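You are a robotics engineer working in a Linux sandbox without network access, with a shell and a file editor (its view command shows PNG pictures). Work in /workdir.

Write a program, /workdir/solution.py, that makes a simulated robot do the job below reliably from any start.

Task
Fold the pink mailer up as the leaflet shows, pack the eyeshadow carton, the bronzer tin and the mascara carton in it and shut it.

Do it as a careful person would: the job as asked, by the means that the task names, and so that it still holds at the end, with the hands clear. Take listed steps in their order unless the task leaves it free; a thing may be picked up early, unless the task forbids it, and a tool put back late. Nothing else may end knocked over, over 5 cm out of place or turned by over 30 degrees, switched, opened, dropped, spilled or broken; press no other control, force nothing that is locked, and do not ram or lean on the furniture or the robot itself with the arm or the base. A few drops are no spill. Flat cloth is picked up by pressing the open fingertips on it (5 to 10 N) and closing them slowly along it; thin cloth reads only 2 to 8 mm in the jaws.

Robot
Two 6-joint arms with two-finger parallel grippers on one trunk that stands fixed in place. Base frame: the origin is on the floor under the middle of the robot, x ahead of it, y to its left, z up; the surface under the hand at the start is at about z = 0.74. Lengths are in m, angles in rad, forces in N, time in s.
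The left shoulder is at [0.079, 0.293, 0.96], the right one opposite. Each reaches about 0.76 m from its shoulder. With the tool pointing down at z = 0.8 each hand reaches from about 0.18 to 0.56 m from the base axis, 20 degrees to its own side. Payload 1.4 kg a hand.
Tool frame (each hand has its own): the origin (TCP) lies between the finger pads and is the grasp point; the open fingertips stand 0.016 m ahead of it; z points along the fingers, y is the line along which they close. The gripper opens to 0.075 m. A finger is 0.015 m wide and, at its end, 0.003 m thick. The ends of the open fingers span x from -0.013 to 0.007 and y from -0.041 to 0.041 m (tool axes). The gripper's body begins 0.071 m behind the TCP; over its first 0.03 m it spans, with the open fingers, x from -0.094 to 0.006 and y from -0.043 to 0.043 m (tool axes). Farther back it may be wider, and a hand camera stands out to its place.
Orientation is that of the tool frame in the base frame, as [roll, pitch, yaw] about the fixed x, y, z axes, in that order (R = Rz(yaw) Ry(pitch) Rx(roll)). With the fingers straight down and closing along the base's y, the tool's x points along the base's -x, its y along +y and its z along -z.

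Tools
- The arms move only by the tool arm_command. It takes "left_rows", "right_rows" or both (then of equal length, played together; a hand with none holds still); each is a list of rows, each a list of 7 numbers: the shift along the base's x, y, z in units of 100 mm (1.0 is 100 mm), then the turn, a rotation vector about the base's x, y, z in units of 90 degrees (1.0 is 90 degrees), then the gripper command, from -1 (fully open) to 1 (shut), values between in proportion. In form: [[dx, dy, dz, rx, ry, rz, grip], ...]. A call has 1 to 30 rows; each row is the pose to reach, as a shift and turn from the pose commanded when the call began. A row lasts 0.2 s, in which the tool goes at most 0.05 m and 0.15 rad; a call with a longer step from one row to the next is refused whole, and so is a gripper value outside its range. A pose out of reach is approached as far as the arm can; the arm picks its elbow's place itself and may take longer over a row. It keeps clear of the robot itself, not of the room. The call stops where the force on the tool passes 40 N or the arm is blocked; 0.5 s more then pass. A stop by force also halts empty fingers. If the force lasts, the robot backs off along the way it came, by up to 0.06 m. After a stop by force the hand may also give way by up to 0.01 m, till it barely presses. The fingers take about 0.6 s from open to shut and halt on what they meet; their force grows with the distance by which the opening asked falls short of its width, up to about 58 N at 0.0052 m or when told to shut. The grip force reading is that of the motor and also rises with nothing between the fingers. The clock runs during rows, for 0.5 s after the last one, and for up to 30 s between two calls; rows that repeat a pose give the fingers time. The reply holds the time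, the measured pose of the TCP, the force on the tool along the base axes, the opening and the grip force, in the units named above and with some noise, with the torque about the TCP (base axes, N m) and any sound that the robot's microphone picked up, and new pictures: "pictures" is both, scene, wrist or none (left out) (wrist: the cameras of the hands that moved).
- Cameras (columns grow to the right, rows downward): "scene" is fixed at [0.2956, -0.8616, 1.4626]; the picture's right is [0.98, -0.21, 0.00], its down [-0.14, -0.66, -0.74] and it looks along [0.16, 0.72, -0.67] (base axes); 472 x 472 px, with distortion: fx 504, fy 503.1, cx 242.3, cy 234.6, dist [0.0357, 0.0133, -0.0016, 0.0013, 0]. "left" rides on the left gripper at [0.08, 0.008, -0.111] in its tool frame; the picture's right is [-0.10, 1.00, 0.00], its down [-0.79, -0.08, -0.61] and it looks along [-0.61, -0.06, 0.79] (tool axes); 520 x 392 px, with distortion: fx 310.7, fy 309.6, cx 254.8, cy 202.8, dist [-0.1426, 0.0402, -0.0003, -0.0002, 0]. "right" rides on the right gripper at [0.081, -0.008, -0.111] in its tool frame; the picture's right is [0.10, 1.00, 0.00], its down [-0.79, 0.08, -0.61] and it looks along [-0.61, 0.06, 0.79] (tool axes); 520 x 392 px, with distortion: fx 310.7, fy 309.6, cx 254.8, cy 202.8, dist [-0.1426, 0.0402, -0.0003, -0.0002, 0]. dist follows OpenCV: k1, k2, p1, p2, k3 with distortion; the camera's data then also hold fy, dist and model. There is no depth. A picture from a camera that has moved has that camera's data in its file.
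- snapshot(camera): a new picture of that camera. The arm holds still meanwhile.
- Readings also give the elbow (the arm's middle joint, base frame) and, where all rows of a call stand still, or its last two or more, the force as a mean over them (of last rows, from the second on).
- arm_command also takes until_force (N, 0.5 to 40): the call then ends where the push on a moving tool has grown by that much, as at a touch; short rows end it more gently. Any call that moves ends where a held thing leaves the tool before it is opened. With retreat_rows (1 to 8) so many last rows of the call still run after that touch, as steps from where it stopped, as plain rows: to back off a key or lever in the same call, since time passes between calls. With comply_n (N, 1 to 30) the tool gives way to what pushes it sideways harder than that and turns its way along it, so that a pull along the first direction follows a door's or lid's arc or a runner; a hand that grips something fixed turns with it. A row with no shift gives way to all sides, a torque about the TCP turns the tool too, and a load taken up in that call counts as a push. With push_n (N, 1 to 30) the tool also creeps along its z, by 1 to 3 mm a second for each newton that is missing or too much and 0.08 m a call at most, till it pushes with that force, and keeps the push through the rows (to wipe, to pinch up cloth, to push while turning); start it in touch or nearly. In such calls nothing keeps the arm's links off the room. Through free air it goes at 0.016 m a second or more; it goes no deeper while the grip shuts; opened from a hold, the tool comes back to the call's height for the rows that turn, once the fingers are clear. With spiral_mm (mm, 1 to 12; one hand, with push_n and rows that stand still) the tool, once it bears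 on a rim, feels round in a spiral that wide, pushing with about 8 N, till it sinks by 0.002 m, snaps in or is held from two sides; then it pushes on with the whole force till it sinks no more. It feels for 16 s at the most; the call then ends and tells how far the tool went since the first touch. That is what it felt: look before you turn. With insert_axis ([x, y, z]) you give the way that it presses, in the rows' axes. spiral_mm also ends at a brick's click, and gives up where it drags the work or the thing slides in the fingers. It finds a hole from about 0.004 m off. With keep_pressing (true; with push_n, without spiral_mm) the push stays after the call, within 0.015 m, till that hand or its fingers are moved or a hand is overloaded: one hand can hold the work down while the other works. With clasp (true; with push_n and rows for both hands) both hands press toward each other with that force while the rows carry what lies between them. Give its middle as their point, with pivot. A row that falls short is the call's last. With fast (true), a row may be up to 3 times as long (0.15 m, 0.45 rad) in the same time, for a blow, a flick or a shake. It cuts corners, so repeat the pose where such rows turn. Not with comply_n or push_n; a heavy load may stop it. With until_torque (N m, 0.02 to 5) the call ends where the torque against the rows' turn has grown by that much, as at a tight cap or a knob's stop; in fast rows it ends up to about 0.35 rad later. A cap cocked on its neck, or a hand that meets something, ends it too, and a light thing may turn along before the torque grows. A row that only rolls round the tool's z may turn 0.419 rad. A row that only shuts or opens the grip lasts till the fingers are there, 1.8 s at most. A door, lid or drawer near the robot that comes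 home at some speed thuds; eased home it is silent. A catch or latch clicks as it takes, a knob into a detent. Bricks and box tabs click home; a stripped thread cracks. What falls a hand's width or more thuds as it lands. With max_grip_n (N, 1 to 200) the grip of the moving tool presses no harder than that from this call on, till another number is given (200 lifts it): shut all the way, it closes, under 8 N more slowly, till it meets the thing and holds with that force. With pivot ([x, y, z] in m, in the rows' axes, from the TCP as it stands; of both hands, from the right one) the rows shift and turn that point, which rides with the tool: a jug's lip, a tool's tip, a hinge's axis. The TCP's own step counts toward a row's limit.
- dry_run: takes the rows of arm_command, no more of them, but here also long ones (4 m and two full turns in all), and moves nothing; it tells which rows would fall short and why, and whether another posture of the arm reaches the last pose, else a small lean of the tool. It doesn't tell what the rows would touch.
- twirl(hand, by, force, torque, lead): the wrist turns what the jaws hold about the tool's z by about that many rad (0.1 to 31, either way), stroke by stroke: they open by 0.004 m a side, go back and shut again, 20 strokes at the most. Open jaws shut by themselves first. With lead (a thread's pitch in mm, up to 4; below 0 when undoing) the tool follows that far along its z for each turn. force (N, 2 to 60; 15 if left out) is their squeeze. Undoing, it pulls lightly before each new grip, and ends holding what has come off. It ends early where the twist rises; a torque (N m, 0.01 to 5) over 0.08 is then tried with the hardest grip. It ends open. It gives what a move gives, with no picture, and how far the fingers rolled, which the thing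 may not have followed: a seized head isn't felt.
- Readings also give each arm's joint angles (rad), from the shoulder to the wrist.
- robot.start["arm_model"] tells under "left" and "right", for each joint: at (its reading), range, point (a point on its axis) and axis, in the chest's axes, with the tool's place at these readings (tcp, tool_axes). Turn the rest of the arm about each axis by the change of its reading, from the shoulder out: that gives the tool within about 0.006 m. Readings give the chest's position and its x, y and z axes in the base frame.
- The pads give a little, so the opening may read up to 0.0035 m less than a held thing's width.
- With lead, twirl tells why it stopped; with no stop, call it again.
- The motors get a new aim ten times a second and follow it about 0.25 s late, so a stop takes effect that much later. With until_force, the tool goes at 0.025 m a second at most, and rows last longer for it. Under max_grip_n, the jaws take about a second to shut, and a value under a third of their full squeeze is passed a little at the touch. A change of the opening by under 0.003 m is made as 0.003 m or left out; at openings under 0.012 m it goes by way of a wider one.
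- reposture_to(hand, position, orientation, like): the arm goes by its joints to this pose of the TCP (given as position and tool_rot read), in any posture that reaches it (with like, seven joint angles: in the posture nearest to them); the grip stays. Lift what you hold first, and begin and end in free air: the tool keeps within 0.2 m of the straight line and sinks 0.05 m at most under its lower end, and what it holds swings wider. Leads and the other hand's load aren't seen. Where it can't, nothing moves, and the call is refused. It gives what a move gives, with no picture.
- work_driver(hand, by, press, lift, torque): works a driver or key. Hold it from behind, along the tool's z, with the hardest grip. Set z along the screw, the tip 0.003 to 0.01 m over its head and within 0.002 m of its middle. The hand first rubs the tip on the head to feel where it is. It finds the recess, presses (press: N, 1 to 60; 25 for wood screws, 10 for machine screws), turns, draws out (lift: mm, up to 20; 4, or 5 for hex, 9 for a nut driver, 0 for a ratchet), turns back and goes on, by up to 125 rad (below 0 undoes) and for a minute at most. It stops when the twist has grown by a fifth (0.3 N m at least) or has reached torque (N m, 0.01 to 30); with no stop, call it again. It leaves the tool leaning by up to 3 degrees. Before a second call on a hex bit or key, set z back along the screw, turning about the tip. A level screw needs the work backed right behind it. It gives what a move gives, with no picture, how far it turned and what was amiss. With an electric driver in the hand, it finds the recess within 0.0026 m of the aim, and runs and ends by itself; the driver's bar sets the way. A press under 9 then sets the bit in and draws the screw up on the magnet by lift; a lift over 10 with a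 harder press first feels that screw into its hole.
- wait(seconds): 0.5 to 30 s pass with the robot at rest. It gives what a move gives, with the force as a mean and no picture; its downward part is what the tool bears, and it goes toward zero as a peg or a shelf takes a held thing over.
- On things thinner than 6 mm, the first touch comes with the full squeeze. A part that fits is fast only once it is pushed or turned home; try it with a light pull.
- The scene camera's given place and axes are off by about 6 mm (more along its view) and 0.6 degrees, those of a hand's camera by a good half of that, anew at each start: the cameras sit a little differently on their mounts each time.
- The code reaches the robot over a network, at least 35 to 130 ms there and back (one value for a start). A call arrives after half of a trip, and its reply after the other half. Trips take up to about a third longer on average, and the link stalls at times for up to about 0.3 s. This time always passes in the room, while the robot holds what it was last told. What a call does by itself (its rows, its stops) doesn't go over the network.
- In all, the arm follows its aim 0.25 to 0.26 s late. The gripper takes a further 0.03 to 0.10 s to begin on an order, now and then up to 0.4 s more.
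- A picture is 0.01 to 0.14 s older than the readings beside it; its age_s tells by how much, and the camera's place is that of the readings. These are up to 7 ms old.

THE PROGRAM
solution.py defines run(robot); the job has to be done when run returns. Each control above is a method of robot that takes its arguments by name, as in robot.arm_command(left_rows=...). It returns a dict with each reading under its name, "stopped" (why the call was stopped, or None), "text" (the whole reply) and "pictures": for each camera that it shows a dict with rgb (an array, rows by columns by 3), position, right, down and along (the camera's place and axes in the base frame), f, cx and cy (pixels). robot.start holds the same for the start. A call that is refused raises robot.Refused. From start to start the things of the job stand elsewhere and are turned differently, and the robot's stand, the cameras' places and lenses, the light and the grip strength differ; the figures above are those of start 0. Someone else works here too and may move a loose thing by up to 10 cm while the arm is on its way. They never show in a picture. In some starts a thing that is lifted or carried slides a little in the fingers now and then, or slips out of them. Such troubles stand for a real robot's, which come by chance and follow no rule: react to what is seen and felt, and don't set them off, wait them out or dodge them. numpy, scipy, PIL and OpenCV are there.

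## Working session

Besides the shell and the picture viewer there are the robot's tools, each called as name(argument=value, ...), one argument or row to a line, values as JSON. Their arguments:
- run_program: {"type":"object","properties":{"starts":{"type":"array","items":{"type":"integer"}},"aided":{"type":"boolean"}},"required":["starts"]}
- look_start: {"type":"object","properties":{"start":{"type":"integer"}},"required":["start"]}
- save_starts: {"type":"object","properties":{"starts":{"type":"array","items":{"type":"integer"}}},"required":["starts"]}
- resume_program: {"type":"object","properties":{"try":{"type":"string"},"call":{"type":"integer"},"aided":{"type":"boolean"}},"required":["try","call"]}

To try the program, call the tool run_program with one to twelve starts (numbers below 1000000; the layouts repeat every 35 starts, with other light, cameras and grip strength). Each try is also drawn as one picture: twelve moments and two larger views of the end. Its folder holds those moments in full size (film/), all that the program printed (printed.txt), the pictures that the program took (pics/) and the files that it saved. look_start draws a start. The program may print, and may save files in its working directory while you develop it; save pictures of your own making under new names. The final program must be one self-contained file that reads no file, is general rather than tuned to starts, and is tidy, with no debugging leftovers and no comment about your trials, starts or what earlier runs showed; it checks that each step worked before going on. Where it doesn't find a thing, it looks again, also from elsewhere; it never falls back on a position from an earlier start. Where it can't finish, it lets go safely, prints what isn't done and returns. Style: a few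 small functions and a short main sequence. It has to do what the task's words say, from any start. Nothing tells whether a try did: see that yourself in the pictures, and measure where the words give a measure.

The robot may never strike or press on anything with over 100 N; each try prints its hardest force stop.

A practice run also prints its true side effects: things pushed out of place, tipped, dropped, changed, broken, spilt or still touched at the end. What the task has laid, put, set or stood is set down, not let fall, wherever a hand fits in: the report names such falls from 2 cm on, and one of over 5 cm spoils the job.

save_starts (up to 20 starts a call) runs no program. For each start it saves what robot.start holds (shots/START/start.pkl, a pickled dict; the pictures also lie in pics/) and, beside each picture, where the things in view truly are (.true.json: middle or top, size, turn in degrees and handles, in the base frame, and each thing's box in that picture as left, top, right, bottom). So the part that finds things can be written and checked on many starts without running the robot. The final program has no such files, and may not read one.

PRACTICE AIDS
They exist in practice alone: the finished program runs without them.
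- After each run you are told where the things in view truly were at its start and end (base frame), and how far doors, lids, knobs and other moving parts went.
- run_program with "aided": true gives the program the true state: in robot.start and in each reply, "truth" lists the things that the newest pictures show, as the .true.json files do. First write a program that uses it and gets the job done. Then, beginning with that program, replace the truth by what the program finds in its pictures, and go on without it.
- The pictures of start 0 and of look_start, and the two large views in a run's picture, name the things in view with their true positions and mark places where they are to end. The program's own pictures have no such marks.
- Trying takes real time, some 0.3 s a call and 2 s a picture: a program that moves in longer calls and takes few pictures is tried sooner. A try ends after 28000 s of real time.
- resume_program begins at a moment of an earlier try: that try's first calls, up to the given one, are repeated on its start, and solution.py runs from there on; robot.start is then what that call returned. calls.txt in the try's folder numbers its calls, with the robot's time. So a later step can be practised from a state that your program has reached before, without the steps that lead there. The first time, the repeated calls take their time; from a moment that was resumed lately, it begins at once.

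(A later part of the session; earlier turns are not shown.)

```bash
cd /workdir; cat src/50_fold.py src/55_sides.py
```

```text
# ------------------------------------------------------------------------------ handling the mailer

HOME = (0.378, 0, -90)  # where both hands reach round the mailer best: x, y and its turn
WIDE = (0.418, 0, -90)  # where a hand that leans over a side wall stays clear of the robot


def sided(arm, azimuth, tilt, camera):
    """`aimed` in the mailer's frame (0 is u, 90 is v), as written for the right arm, for this arm."""
    return aimed(90 + arm.side * (azimuth - 90), tilt, 90 + arm.side * (camera - 90))


def place(mailer, uvz, axes, opening=SHUT, push=(0, 0, 0)):
    """A goal that is given in the mailer's frame."""
    return Goal(mailer.world(uvz), mailer.R @ axes, opening, mailer.R @ push)


def behind(mailer, folds, name, spot, axes, force=0, gap=0):
    """The goal of a fingertip that pushes on a panel's outer face while the creases are folded so."""
    R, t = (each[NAMES.index(name)] for each in mailer.folded(folds).frames())
    return Goal(t + R @ np.r_[spot, -3 - gap] / 1000, mailer.R @ axes, SHUT, force * R[:, 2])


def aside(mailer, goal, shift):
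    """The goal, so many mm away along the mailer's axes, and without its push."""
    return Goal(goal.p + mailer.R @ shift / 1000, goal.R, goal.opening)


def push_along(rig, arm, path, hold, **options):
    """One hand goes along its path while the other one holds the mailer against it."""
    braced = [hold._replace(push=hold.push - 0.5 * goal.push * (1, 1, 0)) for goal in path]
    rig.move({arm: path, rig.other(arm): braced}, **options)


def take_hold(rig, arm, mailer, spot, axes, opening=SHUT, force=16):
    """Presses the card down with the fingertips."""
    hold = place(mailer, (*spot, CARD), axes, opening, -force * UP)
    travel(rig, arm, mailer, aside(mailer, hold, -110 * axes[:, 2]), max_grip_n=30)
    rig.move({arm: [aside(mailer, hold, -10 * axes[:, 2]), aside(mailer, hold, (0, 0, 0)), hold]})
    mailer.fold['floor'] = 0
    return hold


def let_go(rig, arm, hold):
    rig.move({arm: [Goal(*hold[:3]), Goal(hold.p - 0.11 * hold.R[:, 2], hold.R, hold.opening)]})


def drag_way(mailer, spot, foot):
    """The flat blank's poses on its way to the spot, short of the leaflet's foot."""
    start = np.r_[mailer.centre[:2], spot[2] + wrapped(mailer.yaw - spot[2])]
    way = [mailer.laid(*pose) for pose in np.linspace(start, spot, 13)]
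    for each in way[1:-1]:
        each.centre[0] -= max(0, each.surface(CORNERS)[:, 0].max() + 0.012 - foot)
    return way


def drag(rig, mailer, spot, foot):
    """Slides the flat blank toward the spot, caged between two fingertips in opposite nooks of its outline."""
    def on_table(arm, p, push=(0, 0, 0)):
        tilt, camera = between(p[0], ((0.2, -18, 258), (0.35, 5, 240), (0.6, 28, 235)))
        return Goal(p, aimed(0, tilt, camera * arm.side), SHUT, np.array(push))

    sense = 1 if mailer.yaw < -86 else -1
    way = [each for each in drag_way(mailer, spot, foot) if sense * (each.yaw + 90) < 7]
    paths = {}
    for arm in rig.arms:
        nook = arm.side * np.array([152, 63 * sense, 0])
        points = [mailer.world(nook + 11 * np.sign(nook))] + [each.world(nook) for each in way]
        travel(rig, arm, mailer, raised(on_table(arm, points[0]), 0.05), max_grip_n=30)
        paths[arm] = [on_table(arm, points[0], -press * UP) for press in (0, 2)]
        paths[arm] += [on_table(arm, b, 2.5 * unit(b - a) - 1.5 * UP) for a, b in zip(points, points[1:])]
        paths[arm] += [on_table(arm, points[-1], push * UP) for push in (0, 1.5)]
    mailer.centre, mailer.R = way[-1].centre, way[-1].R
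    rig.move(paths, step=0.008)
    tr(rig, 'dragged ' + ' '.join(where(arm, mailer) for arm in rig.arms))
    rig.move({arm: [raised(path[-1], 0.05)] for arm, path in paths.items()})


def carry(rig, arm, mailer, spot, lift=(0, 0, 6), u=0, lean=0, meanwhile=None):
    """Lifts the mailer by its front wall and sets it down at the spot. Meanwhile the other hand may go a way under it."""
    def goal(opening, back=0, lean=0, lift=(0, 0, 0)):
        angle = mailer.fold['front'] - lean
        p = mailer.folded({'front': angle}).on('front', (u, -102 - back, 0))
        return Goal(p + mailer.R @ lift / 1000, mailer.R @ aimed(90, 90 - angle - mailer.fold['floor'], 90 - 90 * arm.side), opening)

    travel(rig, arm, mailer, goal(0.045, 70), max_grip_n=30)
    rig.move({arm: [goal(0.045)]})
    rig.move({arm: [goal(SHUT)]}, rest=4)
    tr(rig, f'pinched {arm.width * 1000:.1f} ' + where(arm, mailer))
    if arm.width < 0.001:
        raise Trouble('the front wall is not in the fingers')
    path = [goal(SHUT, 0, lean, (0, 0, min(lift[2], 40)))]
    mailer.centre, mailer.R, mailer.fold['floor'] = np.r_[spot[:2], TABLE], yawed(spot[2]), 0
    rig.move({arm: path + [goal(SHUT, 0, lean, lift)]})
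    if meanwhile:
        travel(rig, rig.other(arm), mailer.shifted(lift), meanwhile[0])
        rig.move({rig.other(arm): meanwhile[1:]})
    rig.move({arm: [goal(SHUT, 0, 3, (0, 0, 1)), goal(SHUT, 0, mailer.fold['front'] - 93, (0, 0, -1))]})
    mailer.fold['front'] = 88
    rig.move({arm: [goal(0.045)]}, rest=2)
    rig.move({arm: [goal(0.045, 60)]})


def lies_at(mailer, spot):
    """Whether the mailer is near enough to the spot. With a wall half up it is hard to move, and may lie farther off."""
    slack = 2.5 if 10 < mailer.fold['front'] < 60 or 10 < mailer.fold['back'] < 60 else 1
    return np.linalg.norm(mailer.centre[:2] - spot[:2]) < 0.013 * slack and abs(wrapped(mailer.yaw - spot[2])) < 5 * slack


def persist(rig, mailer, step, done, creases=(), spot=None, foot=1):
    """Brings the mailer to the spot, and repeats a step there till a look shows that it has worked."""
    failure = 'it has not worked in several tries'
    for _ in range(12):
        if done():
            return
        try:
            if spot is None or lies_at(mailer, spot):
                step()
            elif mailer.fold['front'] < 60:
                drag(rig, mailer, spot, foot)
            else:
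                carry(rig, rig.left, mailer, spot, (0, 0, 15), lean=6)
        except Trouble as trouble:
            failure = trouble
            tr(rig, f'TROUBLE {trouble}')
            withdraw(rig)
        look(rig, mailer, creases)
    if not done():
        raise Trouble(failure)


# ------------------------------------------------------------------------------ the front and back walls

def flat_spot(foot):
    """Where the flat blank is worked on: as near to HOME as the leaflet lets it lie."""
    return np.clip(foot - 0.312, 0.335, 0.37), 0, np.interp(foot, (0.63, 0.65), (-125, -117))


def crack_front(rig, arm, mailer):
    """Starts the front wall's crease: one fingertip holds the floor down while the other one lifts the wall's edge."""
    heel = np.array([22 * arm.side, 16.5 - 70.7 * cos(mailer.fold['front']), CARD])

    def goal(lean, up=0, press=0, width=None, short=0):
        axes = turn([-np.radians(lean), 0, 0]) @ sided(arm, 0, 0, 0)
        across = (width or 75) / 2 * np.array([0, -cos(lean), sin(lean)])
        goal = place(mailer, heel + across + (0, -short, up), axes, SHUT if width else OPEN, -press * UP)
        return goal._replace(at=-axes.T @ across / 1000)

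    travel(rig, arm, mailer, goal(-6, 80, short=7), max_grip_n=9)
    rig.move({arm: [goal(-6, 15, short=7), goal(-6, 5, 2, short=7)]}, step=0.01)
    for short in range(-3, -18, -3):  # till the outer fingertip, which drags on the table, is at the edge
        rig.move({arm: [goal(-6, 5, 2, short=short)]}, step=0.005)
        if mailer.local(arm.pose()[0])[1] > heel[1] - 34.5:
            break
    rig.move({arm: [goal(-2.5, 0, 4, short=short), goal(-2.5, 0, 20, short=-3)]}, step=0.005)
    s = f'down {short} ' + where(arm, mailer)
    rig.move({arm: [goal(-2.5, 0, 20, 75, -3)]}, rest=6)
    width = arm.width * 1000
    s += f' shut {width:.1f} ' + where(arm, mailer)
    rig.move({arm: [goal(lean, 0, 20 - lean / 10, width, -3) for lean in (0, 12, 24, 35)]}, step=0.008)
    tr(rig, s + f' > w {arm.width * 1000:.1f} ' + where(arm, mailer))
    rig.wait(7)
    rig.move({arm: [goal(17, 0, 14, width), goal(17, 0, 6)]}, rest=2)
    rig.move({arm: [goal(11, 8), goal(0, 70)]})
    mailer.fold['front'] += 15


def fold_front(rig, arm, mailer):
    """Pushes the front wall up and well over, so that it springs back to upright."""
    def goal(angle, force=0):
        v, lean, gap = between(angle, ((20, -120, 6, 25), (75, -108, 25, 0), (150, -108, 15, 0)))
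        axes = facing((-0.45 * arm.side, sin(lean), -cos(lean)), (arm.side, 0, 0))
        goal = behind(mailer, {'front': angle}, 'front', (55 * arm.side, v), axes, force, gap)
        goal.p[2] = max(goal.p[2], TABLE + 0.005)
        return goal

    start = mailer.fold['front']
    hold = take_hold(rig, rig.other(arm), mailer, (-50 * arm.side, 30), sided(arm, 0, 22, -115), force=21)
    travel(rig, arm, mailer, aside(mailer, goal(start), (0, -10, 90)), max_grip_n=30)
    rig.move({arm: [aside(mailer, goal(start), (0, -10, 0)), goal(start)]})
    path = [goal(max(angle, start))._replace(push=mailer.R @ (0, 4, up)) for angle, up in ((0, 2.5), (38, 3), (52, 2))]
    push_along(rig, arm, path + [goal(angle, 3.5) for angle in (70, 90, 110, 130)] + [goal(140, 4), goal(152, 12)], hold)
    tr(rig, 'front ' + where(arm, mailer))
    rig.wait(10)
    path = [goal(angle) for angle in (130, 110, 90, 72)]
    push_along(rig, arm, path + [aside(mailer, path[-1], (0, -10, 90))], hold)
    mailer.fold.update({'front': 88, 'left front ear': -28, 'right front ear': -28})
    let_go(rig, rig.other(arm), hold)


def raise_front(rig, mailer, foot):
    def step():
        if mailer.fold['front'] < 23:
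            crack_front(rig, rig.right, mailer)
        else:
            fold_front(rig, rig.left, mailer)

    persist(rig, mailer, step, lambda: mailer.fold['front'] > 68, ['front', 'left front ear', 'right front ear'], flat_spot(foot), foot)


def on_flap(mailer, angle, force=0):
    axes = aimed(*between(angle, ((95, 178, 59, 268), (130, 225, 38, 310))))
    return behind(mailer, {'back': angle, 'lid': 7 * force}, 'flap', (62, 254), axes, force)


def hold_left_side(rig, mailer):
    return take_hold(rig, rig.left, mailer, (-210, 0), aimed(0, 0, -90), 0.055)


def get_under_flap(rig, mailer, spot):
    """The left hand raises the blank's far end, so that the right one gets a fingertip under it."""
    left, right = rig.arms
    if mailer.fold['back'] < 10:
        first = on_flap(mailer.laid(*spot).folded({'floor': 0}), 1.5)
        under = [aside(mailer.laid(*spot), first, shift) for shift in ((60, 0, 70), (50, 0, 0), (0, 0, 0))]
        carry(rig, left, mailer, spot, (0, 16, 125), meanwhile=under)
        look(rig, mailer, arms=[left])
    else:
        hold = hold_left_side(rig, mailer)
        first = on_flap(mailer, mailer.fold['back'] - 7)
        travel(rig, right, mailer, aside(mailer, first, (70, 0, 20)), max_grip_n=30)
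        rig.move({right: [first, on_flap(mailer, mailer.fold['back'])]})
        let_go(rig, left, hold)


def start_back(rig, mailer):
    """Starts the back wall's crease while the left hand holds the floor down. The right one stays under the flap."""
    hold = take_hold(rig, rig.left, mailer, (-5, -16), aimed(49, 23, 246))
    path = [on_flap(mailer, angle, 1.4) for angle in (10, 25, 40, 55, 68, 80) if angle > mailer.fold['back']]
    push_along(rig, rig.right, path + [on_flap(mailer, angle) for angle in (60, 40)], hold)
    mailer.fold['back'] = 40
    let_go(rig, rig.left, hold)


def fold_back(rig, mailer):
    """Swings the lid over the floor, and presses the back wall down so far that it springs back to upright."""
    def on_wall(angle, force=0, v=113):
        axes = aimed(*between(angle, ((85, 216, 66, 296), (110, 233, 45, 297), (132, 243, 32, 297))))
        return behind(mailer, {'back': angle}, 'back', (62, v), axes)._replace(push=mailer.R @ (0, -0.27 * force, -force))

    left, right = rig.arms
    hold = hold_left_side(rig, mailer)
    push_along(rig, right, [on_flap(mailer, angle, 1.1) for angle in (50, 70, 90, 105, 120, 132) if angle > mailer.fold['back']], hold)
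    rig.move({right: [on_wall(136, 1.5, 190), on_wall(135, 2.5, 135), on_wall(135, 4)]})
    rig.move({right: [on_wall(140, 9), on_wall(148, 15)]}, step=0.005)
    tr(rig, 'pressed ' + where(right, mailer))
    rig.wait(10)
    path = [on_wall(135, 2)] + [on_wall(angle) for angle in (120, 105, 90, 78)]
    rig.move({right: path + [place(mailer, (175, 78, 60), aimed(195, 60, 285))]})
    mailer.fold.update({'back': 88, 'left back ear': -12, 'right back ear': -12})
    let_go(rig, left, hold)


def raise_back(rig, mailer, foot):
    def step():
        get_under_flap(rig, mailer, spot)
        if mailer.fold['back'] < 35:
            start_back(rig, mailer)
        fold_back(rig, mailer)

    spot = flat_spot(foot)
    mailer.loose |= {'floor', 'back', 'lid'}
    persist(rig, mailer, step, lambda: mailer.fold['back'] > 70, ['back', 'left back ear', 'right back ear'], spot)
    mailer.loose.remove('floor')
    mailer.fold['floor'] = 0


# ------------------------------------------------------------------------------ the ears and the side walls

# how the fingers are aimed while an ear stands at an angle
EAR_AIMS = {'back': ((0, 180, 61, 278), (45, 190, 59, 281), (95, 150, 53, 239), (142, 106, 44, 250)),
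            'front': ((10, 95, 35, 195), (45, 145, 45, 225), (95, 158, 51, 232), (142, 170, 55, 242))}


def hold_side(rig, arm, mailer):
    """The other hand holds the flat side wall down."""
    return take_hold(rig, rig.other(arm), mailer, (-212 * arm.side, -3), sided(arm, 0, 8, 180), 0.048)


def fold_ear(rig, arm, mailer, wall):
    name = f'{arm.name} {wall} ear'

    def goal(angle, force=0, gap=0):
        spot = 135 * arm.side, np.interp(angle, (0, 60), (65, 71)) * (1 if wall == 'back' else -1)
        return behind(mailer, {name: angle}, name, spot, sided(arm, *between(angle, EAR_AIMS[wall])), force, gap)

    hold = hold_side(rig, arm, mailer)
    first = goal(min(mailer.fold[name], 60), 0, 16)
    travel(rig, arm, mailer, aside(mailer, first, (45 * arm.side, 0, 40) if wall == 'back' else (10 * arm.side, -25, 80)), max_grip_n=30)
    push_along(rig, arm, [first] + [goal(angle, 1.6) for angle in np.linspace(mailer.fold[name], 150, 9)], hold)
    tr(rig, name + ' ' + where(arm, mailer))
    rig.wait(8)
    path = [goal(angle) for angle in (125, 105, 85, 70)]
    push_along(rig, arm, path + [aside(mailer, path[-1], (60 * arm.side, 0, 60))], hold)
    mailer.fold.update({name: 90, wall: min(mailer.fold[wall], 76)})
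    let_go(rig, rig.other(arm), hold)


def set_upright(rig, arm, mailer):
    """Pushes the back wall in again, which leans out after its ears have been pressed against it."""
    def goal(angle, force=0, gap=0):
        return behind(mailer, {'back': angle}, 'flap', (62 * arm.side, 254), sided(arm, 178, 59, 268), force, gap)

    hold = hold_side(rig, arm, mailer)
    first = goal(mailer.fold['back'] - 4, 0, 16)
    clear = aside(mailer, first, (90 * arm.side, 0, 30))
    travel(rig, arm, mailer, clear, max_grip_n=30)
    push_along(rig, arm, [first, goal(85, 0.2), goal(90.5, 0.5)], hold, rest=3)
    push_along(rig, arm, [goal(84), goal(80, 0, 12), clear], hold)
    mailer.fold['back'] = 88
    let_go(rig, rig.other(arm), hold)


def turn_ears_in(rig, mailer):
    for arm in (rig.right, rig.left):
        for wall in ('back', 'front'):
            name = f'{arm.name} {wall} ear'
            persist(rig, mailer, lambda: fold_ear(rig, arm, mailer, wall), lambda: mailer.fold[name] > 78, [wall, name], HOME)
    persist(rig, mailer, lambda: set_upright(rig, rig.left, mailer), lambda: mailer.fold['back'] > 82, ['back'], HOME)


def under_side(arm, mailer, angle, force=0, u=217):
    axes = leaned(sided(arm, 180, 59, 270), np.interp(angle, (10, 70), (0, 28)))
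    return behind(mailer, {arm.name + ' outer wall': angle}, arm.name + ' outer wall', (u * arm.side, 0), axes, force)


def hold_floor(rig, arm, mailer):
    """The other hand holds the floor down, out of this one's way."""
    return take_hold(rig, rig.other(arm), mailer, (-56 * arm.side, -19), sided(arm, 11, 15, 188))


def start_side(rig, arm, mailer):
    """Bends a side wall up from the table, while the other hand first lifts the mailer and then holds it down."""
    holder, s, target = rig.other(arm), arm.side, mailer.laid(*WIDE)
    under = [aside(target, under_side(arm, target, 4), (s * u, 0, z)) for u, z in ((60, 60), (55, 0), (0, 0))]
    carry(rig, holder, mailer, WIDE, (0, 0, 38), 25 * s, 18, under)
    look(rig, mailer, arms=[holder])
    hold = hold_floor(rig, arm, mailer)
    path = [under_side(arm, mailer, angle, 1) for angle in (10, 25, 45)] + [under_side(arm, mailer, angle) for angle in (30, 12)]
    push_along(rig, arm, path + [aside(mailer, path[-1], (50 * s, 0, 10))], hold)
    mailer.fold[arm.name + ' outer wall'] = 20
    let_go(rig, holder, hold)


def raise_sides(rig, mailer):
    for arm in (rig.right, rig.left):
        name = arm.name + ' outer wall'
        mailer.loose.add(name)
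        persist(rig, mailer, lambda: start_side(rig, arm, mailer), lambda: mailer.fold[name] > 10, [name])


# as the inner wall rolls over: u and z of the inner fingertip and of the outer one, then v and the hand's lean
ROLL = ((81, 118, 119, 53, 0, 28), (60, 105, 103, 44, 0, 28), (48, 83, 102, 48, 0, 28), (49, 58, 102, 44, 0, 28),
        (62, 37, 102, 37, 0, 28), (70, 26, 103, 26, 5, 32), (70, 17, 104, 17, 16, 35))


def astride(arm, mailer, u0, z0, u1, z1, v, lean):
    axes = leaned(sided(arm, 180, np.degrees(np.arctan2(z0 - z1, u1 - u0)), 270), lean)
    return place(mailer, (arm.side * (u0 + u1) / 2, v, (z0 + z1) / 2), axes, min(OPEN, np.hypot(u1 - u0, z1 - z0) / 1000))


def pinch_flat(rig, arm, pinch):
    """Shuts the fingers on the double wall no harder than it takes to bring its halves together. Returns that force."""
    for grip in (9, 11, 14, 18, 24, 32, 45):
        rig.move({arm: [pinch._replace(opening=SHUT)]}, rest=7, max_grip_n=grip)
        if arm.width < 0.0097:
            break
    return grip


def press_home(rig, arm, mailer):
    """Presses the flat double wall's top down with the palm till its tabs click into the floor."""
    clicks, pinch = rig.clicks, astride(arm, mailer, 85, 17, 103, 17, 16, 35)
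    press = aside(mailer, pinch, (0, 0, -7))._replace(push=-31 * UP, at=np.array([0, 0, -0.084]))
    for attempt in range(6):
        grip = pinch_flat(rig, arm, pinch)
        s = f'G{grip} ' + tab(rig, arm)
        if grip <= 14 + 3 * attempt:
            with contextlib.suppress(Stopped):
                rig.move({arm: [press._replace(opening=SHUT)]}, rest=10)
                s += ' | ' + tab(rig, arm)
                rig.move({arm: [press]}, rest=4)
        tr(rig, s + f' | {tab(rig, arm)} {rig.reply["stopped"]} ' + where(arm, mailer))
        rig.move({arm: [aside(mailer, pinch, (-3 * arm.side, 0, 3))]}, rest=1)
        if rig.clicks > clicks:
            return
    raise Trouble(f'the tabs of the {arm.name} wall do not lock')


def lock_side(rig, arm, mailer, creases):
    """Stands the outer wall up, rolls the inner one over the ears and locks it."""
    hold = hold_floor(rig, arm, mailer)
    first = under_side(arm, mailer, max(4, mailer.fold[creases[0]] - 8))
    travel(rig, arm, mailer, aside(mailer, first, (55 * arm.side, 0, 25)))
    path = [aside(mailer, first, (45 * arm.side, 0, 0)), first] + [under_side(arm, mailer, angle, 1) for angle in (30, 50, 70, 82)]
    push_along(rig, arm, path + [under_side(arm, mailer, 89, 1.3, 184)], hold)
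    rig.move({arm: [astride(arm, mailer, *ROLL[0])]}, rest=3, max_grip_n=15)
    rig.move({arm: [astride(arm, mailer, *knot) for knot in ROLL[1:]]}, step=0.008)
    tr(rig, f'rolled w{arm.width * 1000:.1f} ' + where(arm, mailer))
    mailer.fold.update(dict.fromkeys(creases + [arm.name + ' front ear', arm.name + ' back ear'], 90))
    press_home(rig, arm, mailer)
    rig.move({arm: [astride(arm, mailer, 76, 24, 112, 24, 12, 35), astride(arm, mailer, 76, 100, 112, 100, -30, 28)]})
    let_go(rig, rig.other(arm), hold)


def lock_sides(rig, mailer):
    for arm in rig.arms:
        creases = [f'{arm.name} {name}' for name in ('outer wall', 'wall top', 'inner wall')]
        persist(rig, mailer, lambda: lock_side(rig, arm, mailer, creases), lambda: mailer.fold[creases[0]] > 82, creases[:1], WIDE)
        mailer.fold.update({name: 90 for name in NAMES if name.startswith(arm.name) and 'wing' not in name})
        mailer.loose = {name for name in mailer.loose if not name.startswith(arm.name)}
```

```bash
cd /workdir; cat src/60_items.py src/70_lid.py src/90_main.py
```

```text
# ------------------------------------------------------------------------------ the cosmetics

def teal(view):
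    return (view.of_table(view.red) - view.red) / 0.7


def orange(view):
    return np.minimum(view.red - view.of_table(view.red), view.yellow - view.of_table(view.yellow) + 0.15) / 0.45


def black(view):
    warmth = view.red + view.yellow
    return (np.log(view.of_table(view.light) / view.light) + np.clip(view.of_table(warmth) - warmth, 0, 0.3)) / 1.4


class Item:
    """A thing to pack: its size in m, its colour, and its place in the mailer with the fingers' tilt toward the back wall."""

    def __init__(self, name, size, colour, berth, tilt):
        self.name, self.size, self.colour, self.berth, self.tilt = name, np.array(size), colour, berth, tilt
        self.round = size[0] == size[1]
        rim = np.array([(cos(angle), sin(angle), 0) for angle in range(0, 360, 15)])
        rim /= 1 if self.round else np.abs(rim).max(1)[:, None]
        self.shape = np.vstack([rim / 2, rim / 2 + UP]) * size
        self.pose = None  # x, y and the turn of its long side
        self.packed = False

    def outline(self, pose):
        return self.shape @ yawed(pose[2]).T + (*pose[:2], TABLE)


def cosmetics():
    return [Item('mascara carton', (0.125, 0.02, 0.019), black, (0, 37), 21),
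            Item('eyeshadow carton', (0.078, 0.052, 0.016), teal, (32, -9), -2),
            Item('bronzer tin', (0.054, 0.054, 0.016), orange, (-46, -9), -2)]


def patches(view, item):
    """The outlines of the compact patches of the item's colour."""
    likeness = item.colour(view)
    for level in (0.3, 0.42, 0.55, 0.7, 0.85):
        mask = cv2.morphologyEx((likeness > level).astype(np.uint8), cv2.MORPH_CLOSE, np.ones((3, 3), np.uint8))
        for contour in cv2.findContours(mask, cv2.RETR_EXTERNAL, cv2.CHAIN_APPROX_SIMPLE)[0]:
            area = cv2.contourArea(contour)
            if area > max(150, 0.75 * cv2.contourArea(cv2.convexHull(contour))) and view.shows(contour[:, 0]).all():
                yield contour[:, 0]


def sight(view, item):
    """The pose at which the item's silhouette matches a patch in the view, or None."""
    ways = np.array([(cos(angle), sin(angle)) for angle in range(0, 360, 15)]).T
    best = (0.0022, None)
    for patch in patches(view, item):
        flat = view.on_plane(patch, TABLE + item.size[2] / 2)
        middle, sides, angle = cv2.minAreaRect(flat[:, :2].astype(np.float32))
        if not 0.8 < max(sides) / item.size[0] < 1.7:
            continue
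        scale, extent = np.linalg.norm(flat[0] - view.C) / view.f[0], (patch @ ways).max(0) + 0.5

        def misfit(x):
            return np.r_[(view.project(item.outline(x[:3])) @ ways).max(0) + x[3] - extent, 2.5 * x[3]]

        for yaw in (angle, angle + 90):
            found = least_squares(misfit, (*middle, yaw, 0), x_scale=(0.001, 0.001, 1, 1), max_nfev=15)
            best = min(best, (scale * np.sqrt(np.mean(found.fun ** 2)), found.x[:3]), key=lambda each: each[0])
    log_sight(view, item, best)
    return best[1]


# from where an open hand looks for things, as written for the right arm
SEARCH = [((0.32, -0.26, 0.99), 0, 10, 105), ((0.31, -0.44, 0.96), 0, 0, 180), ((0.25, -0.39, 0.96), 0, 0, 180),
          ((0.27, -0.43, 0.97), 270, 10, 225), ((0.36, -0.44, 0.97), 0, 0, 210), ((0.27, -0.14, 0.99), 0, 0, 200),
          ((0.48, -0.22, 0.95), 0, 5, 190)]


def note_cloth(rig, view):
    red = from_above(view, view.red - view.yellow > 0.75, TABLE + 0.005) > 0.9
    red = cv2.morphologyEx(red.astype(np.uint8), cv2.MORPH_OPEN, np.ones((3, 3), np.uint8)) > 0
    rig.cloth = cKDTree(np.unique(np.vstack([rig.cloth.data, GRID[red & (GRID[..., 0] > 0.25)]]), axis=0))


def find_items(rig, mailer, items):
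    """Looks over both sides of the table till the items are found."""
    for item in items:
        item.pose = None
    for pose in SEARCH:
        for arm in rig.arms:
            if any(item.pose is None for item in items):
                park(rig, mailer, rig.other(arm))
                travel(rig, arm, mailer, mirrored(arm, *pose), rest=1)
                view = rig.view(arm)
                note_cloth(rig, view)
                for item in items:
                    item.pose = sight(view, item) if item.pose is None else item.pose
    for item in items:
        if item.pose is None:
            raise Trouble(f'the {item.name} is not found')


LEAN = 18  # of a hand that reaches into the mailer


def holding(pose, lean, opening=SHUT, short=0.002):
    """The goal of fingertips that hold an item on the table, with the camera toward the item's turn."""
    ahead = np.array([cos(pose[2]), sin(pose[2]), 0])
    return Goal((*pose[:2], TABLE + 0.004) - short * ahead, leaned(facing(-UP, ahead), lean), opening)


def easy_lean(pose):
    """How far a hand leans at an item: less where its camera would meet the robot, more where it has to stretch."""
    return np.interp(pose[0], (0.28, 0.305, 0.58, 0.65), (-12, LEAN, LEAN, 36))


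def overhead(pose):
    """The goal from which a hand's camera sees an item whole."""
    lean = np.interp(pose[0], (0.4, 0.5, 0.65), (0, 18, 30))
    return raised(holding(pose, lean, OPEN, -0.035 - 0.0024 * lean), 0.14)


def easy_turn(arm, pose):
    """The turn that a hand takes most easily at this place."""
    x, y = arm.points[0, :2] - pose[:2]
    return np.degrees(np.arctan2(y, x)) + 15 * arm.side


def awkward(rig, arm, pose, lean):
    """A cost for a hand that holds an item so: for its turn, and for how near it comes to the platform or the cloth."""
    at, radii = hand_balls(*holding(pose, lean, OPEN)[:3])
    twist = abs(wrapped(pose[2] - easy_turn(arm, pose)))
    return 30 * max(0.025 - (off_fixtures(rig, at) - radii).min(), 0) + twist / 2000 + 2 * (twist > 98)


def arm_for(rig, item):
    return rig.left if item.pose[1] > 0 else rig.right


def pick(rig, mailer, item, lean):
    """Looks at the item closely, feels for the table beside it and lifts it a little. Returns the arm that holds it."""
    arm = arm_for(rig, item)
    park(rig, mailer, rig.other(arm))
    for _ in range(3):
        travel(rig, arm, mailer, overhead((*item.pose[:2], easy_turn(arm, item.pose))), rest=1)
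        before, item.pose = item.pose, sight(rig.view(arm), item)
        if item.pose is None:
            raise Trouble(f'the {item.name} is no longer there')
        if np.linalg.norm(item.pose[:2] - before[:2]) < 0.02:
            break
    easy = easy_turn(arm, item.pose)
    yaws = easy + np.arange(-60, 61, 20) if item.round else easy + wrapped(item.pose[2] + np.array([0, 180]) - easy)
    pose = min(((*item.pose[:2], yaw) for yaw in yaws), key=lambda pose: awkward(rig, arm, pose, lean))
    grasp = holding(pose, lean, min(OPEN, item.size[1] + 0.04))
    travel(rig, arm, mailer, raised(grasp, 0.05))
    rig.move({arm: [grasp, raised(grasp, -0.004)._replace(push=-4 * UP)]}, step=0.012, rest=1)
    height = arm.pose()[0][2] - TABLE
    if height > 0.011:
        raise Trouble(f'a finger has landed on the {item.name}')
    grasp = raised(grasp, height)
    rig.move({arm: [grasp]})
    rig.move({arm: [grasp._replace(opening=SHUT)]}, rest=10, max_grip_n=9)
    rig.move({arm: [raised(grasp, 0.025)._replace(opening=SHUT)]}, rest=1)
    tr(rig, f'picked {item.name} w{arm.width * 1000:.1f} h{height * 1000:.1f}')
    if abs(arm.width - item.size[1]) > 0.006:
        raise Trouble(f'the {item.name} is not in the fingers')
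    arm.load = item.size[0] / 2
    return arm


def set_down(rig, arm, item, goal):
    """Lowers the held item till it rests, and takes the hand straight up."""
    rig.move({arm: [raised(goal, 0.02)]})
    rig.move({arm: [raised(goal, -0.002)._replace(push=-3 * UP)]}, step=0.006, rest=1)
    if abs(arm.width - item.size[1]) > 0.006:
        raise Trouble(f'the {item.name} has slipped out')
    loose = raised(goal, arm.pose()[0][2] - goal.p[2])._replace(opening=arm.width + 0.007)
    tr(rig, f'set {item.name} w{arm.width * 1000:.1f} e{((arm.pose()[0] - goal.p) * 1000).round()}')
    rig.move({arm: [loose._replace(opening=SHUT), loose]}, rest=3)
    arm.load = 0
    rig.move({arm: [raised(loose, 0.025), raised(loose, 0.1)]}, step=0.012)


def gap_to(points, item, pose):
    return points.query(item.outline(pose)[:, :2])[0].min()


def shift_item(rig, mailer, item, needed, others):
    """Moves an item to the nearest bit of table that is neither needed nor taken."""
    arm, lean = arm_for(rig, item), easy_lean(item.pose)
    taken = cKDTree(np.vstack([rig.cloth.data] + [other.outline(other.pose)[:, :2] for other in others]))

    def cost(pose):
        return (np.linalg.norm(pose[:2] - item.pose[:2]) + awkward(rig, arm, pose, lean) + awkward(rig, arm, pose, LEAN)
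                + 20 * max(0.032 - gap_to(needed, item, pose), 0) + 10 * max(0.04 - gap_to(taken, item, pose), 0))

    spot = min(((x, -arm.side * y, arm.side * yaw) for x in np.arange(0.325, 0.52, 0.015) for y in np.arange(0.3, 0.5, 0.015)
                for yaw in (150, 180, 215, 250)), key=cost)
    pick(rig, mailer, item, lean)
    set_down(rig, arm, item, holding(spot, lean))


def make_room(rig, mailer, items, poses):
    """Moves aside the items that are in the way of the mailer in these poses or of the hands, or hard to reach."""
    x, y = np.moveaxis(GRID, -1, 0)
    lanes = GRID[(np.abs(x - 0.42) < 0.07) & (np.abs(y) < 0.315)]
    needed = cKDTree(np.vstack([lanes] + [each.surface()[::3, :2] for each in poses]))
    for _ in range(8):
        find_items(rig, mailer, items)
        item = next((item for item in items if gap_to(needed, item, item.pose) < 0.016 or easy_lean(item.pose) != LEAN), None)
        tr(rig, 'items ' + ' '.join(str((i.pose * (1000, 1000, 1)).round()) for i in items))
        if not item:
            return
        try:
            shift_item(rig, mailer, item, needed, [each for each in items if each is not item])
        except Trouble as trouble:
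            tr(rig, f'TROUBLE {trouble}')
            withdraw(rig)
    raise Trouble(f'the {item.name} stays in the way')


def clear_table(rig, mailer, items, foot):
    make_room(rig, mailer, items, drag_way(mailer, flat_spot(foot), foot) + [mailer.laid(*HOME), mailer.laid(*WIDE)])
    look(rig, mailer)


def is_packed(rig, arm, mailer, item):
    """Looks into the mailer from above."""
    over = overhead((*mailer.world((item.berth[0], -16, 0))[:2], mailer.yaw + 90 - 90 * arm.side))
    rig.move({arm: [over._replace(opening=arm.opening), over]}, rest=2)
    view = rig.view(arm)
    found = [mailer.local(view.on_plane(patch, TABLE + item.size[2]).mean(0)) for patch in patches(view, item)]
    log_sight(view, item, (0, None))
    tr(rig, f'inside {item.name} {np.round(found).tolist()}')
    return any(abs(u) < 75 and abs(v) < 50 for u, v, _ in found)


def put_in(rig, mailer, item, items):
    make_room(rig, mailer, [each for each in items if not each.packed], [mailer])
    arm = pick(rig, mailer, item, LEAN)
    goal = holding((*mailer.world((*item.berth, 0))[:2], mailer.yaw + 90 - 90 * arm.side), LEAN)
    goal = raised(goal, CARD / 1000 + item.size[1] / 2 * abs(sin(item.tilt)))._replace(R=turn(mailer.R[:, 0] * np.radians(item.tilt)) @ goal.R)
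    rig.move({arm: [raised(Goal(*arm.pose()), 0.04)]})
    travel(rig, arm, mailer, aside(mailer, goal, (0, -25 - item.berth[1], 125)))
    rig.move({arm: [raised(goal, 0.085)]})
    set_down(rig, arm, item, goal)
    item.packed = is_packed(rig, arm, mailer, item)


def pack(rig, mailer, item, items):
    persist(rig, mailer, lambda: put_in(rig, mailer, item, items), lambda: item.packed, spot=HOME)


# ------------------------------------------------------------------------------ the lid

def hold_box(rig, arm, mailer):
    """The other hand pinches the front wall and presses the box down by it."""
    holder = rig.other(arm)
    loose = place(mailer, (39 * holder.side, -56.5, 36), leaned(sided(holder, 0, 0, 0), 38), 0.03)
    travel(rig, holder, mailer, raised(loose, 0.07), max_grip_n=30)
    rig.move({holder: [loose]})
    rig.move({holder: [loose._replace(opening=SHUT)]}, rest=5)
    hold = loose._replace(opening=SHUT, push=-12 * UP)
    rig.move({holder: [hold]})
    return hold


def leave_box(rig, holder, hold):
    loose = Goal(hold.p, hold.R, 0.03)
    rig.move({holder: [loose._replace(opening=SHUT), loose]}, rest=2)
    rig.move({holder: [loose._replace(p=loose.p - 0.03 * loose.R[:, 2] + 0.03 * UP)]})


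WING_AIMS = ((0, 180, 59, 273), (45, 185, 59, 278), (95, 165, 58, 255), (150, 139, 70, 236))


def fold_wing(rig, arm, mailer):
    name = arm.name + ' wing'

    def goal(angle, force=0, gap=0):
        give = {name: angle, 'lid': mailer.fold['lid'] + 2 * force * cos(angle)}
        return behind(mailer, give, name, (131 * arm.side, 174), sided(arm, *between(angle, WING_AIMS)), force, gap)

    hold = hold_box(rig, arm, mailer)
    first = goal(min(mailer.fold[name], 60), 0, 16)
    travel(rig, arm, mailer, aside(mailer, first, (45 * arm.side, 0, 20)), max_grip_n=30)
    push_along(rig, arm, [first] + [goal(angle, 2.4) for angle in np.linspace(mailer.fold[name], 152, 9)], hold)
    tr(rig, name + ' ' + where(arm, mailer))
    rig.wait(8)
    path = [goal(angle) for angle in (125, 105, 85, 70)]
    push_along(rig, arm, path + [aside(mailer, path[-1], (60 * arm.side, 0, 20))], hold)
    mailer.fold[name] = 90
    leave_box(rig, rig.other(arm), hold)


def fold_flap(rig, arm, mailer):
    """Takes the tuck flap by its corner and bends it forward, while the lid leans back a little."""
    def goal(lid, flap, opening=SHUT, back=0):
        R, t = (each[NAMES.index('flap')] for each in mailer.folded({'lid': lid, 'flap': flap}).frames())
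        axes = facing(R @ (-arm.side * sin(48), -cos(48), 0), R @ (arm.side * cos(48), -sin(48), 0))
        return Goal(t + R @ (25 * arm.side, 273, 0) / 1000 - back * axes[:, 2], axes, opening)

    hold = hold_box(rig, arm, mailer)
    lid, flap = mailer.fold['lid'], mailer.fold['flap']
    travel(rig, arm, mailer, goal(lid, flap, 0.05, 0.07), max_grip_n=25)
    rig.move({arm: [goal(lid, flap, 0.05)]})
    rig.move({arm: [goal(lid, flap)]}, rest=5)
    rig.move({arm: [goal(min(78 - angle, -angle / 8), angle) for angle in np.linspace(flap, 104, 5)[1:]]})
    tr(rig, f'flap bent {arm.width * 1000:.1f} ' + where(arm, mailer))
    rig.wait(8)
    rig.move({arm: [goal(-12, 80), goal(-4, 60)]})
    rig.move({arm: [goal(-4, 60, 0.03)]}, rest=2)
    rig.move({arm: [goal(-4, 60, 0.03, 0.06)]})
    mailer.fold.update(lid=-4, flap=57)
    leave_box(rig, rig.other(arm), hold)


def fold_lid_edges(rig, mailer):
    for arm in rig.arms:
        name = arm.name + ' wing'
        persist(rig, mailer, lambda: fold_wing(rig, arm, mailer), lambda: mailer.fold[name] > 83, [name], HOME)
    persist(rig, mailer, lambda: fold_flap(rig, rig.right, mailer), lambda: mailer.fold['flap'] > 45, ['lid', 'flap'], HOME)


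# as the lid comes down: its angle, the flap's, the fingers' tilt toward the back, and the rear fingertip's gap to the lid
TUCK = ((0, 56, 8, 16), (8, 80, 5, 12), (16, 102, 2, 5), (27, 116, 2, 0), (40, 120, 10, 0), (52, 120, 22, 0), (65, 118, 33, 0))
# and from there on: the lid's angle, the fingers' tilt, their opening and the force
DOWN = ((69, 20, 0.05, 4), (72, 0, 0.06, 5), (80, -3, 0.065, 7), (90, -3, 0.065, 12))


def tilted(arm, mailer, tilt):
    """The line from the front fingertip to the rear one, and the hand's axes."""
    across = mailer.R @ (0, cos(tilt), sin(tilt))
    return across, leaned(facing(np.cross(across, mailer.R[:, 0]), arm.side * mailer.R[:, 0]), 25)


def over_corner(arm, mailer, lid, flap, tilt, gap):
    """The goal of two fingertips that straddle the corner between lid and flap."""
    bent, (across, axes) = mailer.folded({'lid': lid, 'flap': flap}), tilted(arm, mailer, tilt)
    front, normal = bent.on('flap', (-35 * arm.side, 277, -2)), bent.frames()[0][NAMES.index('lid'), :, 2]
    opening = (bent.on('lid', (0, 237, -2 - gap)) - front) @ normal / (across @ normal)
    return Goal(front + across * opening / 2, axes, opening, -3 * UP)


def on_lid(arm, mailer, lid, tilt, opening, force):
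    across, axes = tilted(arm, mailer, tilt)
    rear = mailer.folded({'lid': lid}).on('lid', (-35 * arm.side, 205, -2))
    return Goal(rear - across * opening / 2, axes, opening, -force * UP)


def shut_lid(rig, arm, mailer):
    """Pinches the flap in and brings the lid down with it, while the other hand backs the box."""
    other, lid = rig.other(arm), mailer.fold['lid']
    stop = place(mailer, (62 * other.side, 62, 22), sided(other, 199, 59, 288))
    away = [aside(mailer, stop, (0, 9, 0)), aside(mailer, stop, (45 * other.side, 22, 12))]
    travel(rig, other, mailer, away[1])
    rig.move({other: [away[0], stop]})
    path = [over_corner(arm, mailer, max(angle, lid + 2 * k), *rest) for k, (angle, *rest) in enumerate(TUCK) if lid < 55]
    path += [on_lid(arm, mailer, *knot) for knot in DOWN]
    travel(rig, arm, mailer, aside(mailer, path[0], (0, 0, 25)), max_grip_n=30)
    rig.move({arm: path}, step=0.008)
    tr(rig, 'lid down ' + where(arm, mailer))
    rig.wait(10)
    rig.move({arm: [aside(mailer, path[-1], (0, 0, height)) for height in (2, 70)]})
    mailer.fold.update(lid=90, flap=90)
    rig.move({other: away})


def shut(rig, mailer):
    persist(rig, mailer, lambda: shut_lid(rig, rig.right, mailer), lambda: mailer.fold['lid'] > 86, ['lid'], HOME)


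# ------------------------------------------------------------------------------ the job

def steps(rig, mailer, items, foot):
    return [('making room for the blank', lambda: clear_table(rig, mailer, items, foot)),
            ('the front wall', lambda: raise_front(rig, mailer, foot)),
            ('the back wall', lambda: raise_back(rig, mailer, foot)),
            ('the ears', lambda: turn_ears_in(rig, mailer)),
            ('the outer side walls', lambda: raise_sides(rig, mailer)),
            ('the inner side walls', lambda: lock_sides(rig, mailer)),
            *((f'packing the {item.name}', lambda item=item: pack(rig, mailer, item, items)) for item in items),
            ("the lid's wings and flap", lambda: fold_lid_edges(rig, mailer)),
            ('shutting the lid', lambda: shut(rig, mailer))]


def run(robot):
    rig, todo = Rig(robot), [('the whole job', None)]
    try:
        mailer, foot = calibrate(rig)
        todo = steps(rig, mailer, cosmetics(), foot)
        while todo:
            todo[0][1]()
            todo.pop(0)
        print('The mailer is folded, packed and shut.')
    except Trouble as trouble:
        withdraw(rig)
        print(f'Stopped, as {trouble}. Not done: ' + ', '.join(name for name, _ in todo) + '.')
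```

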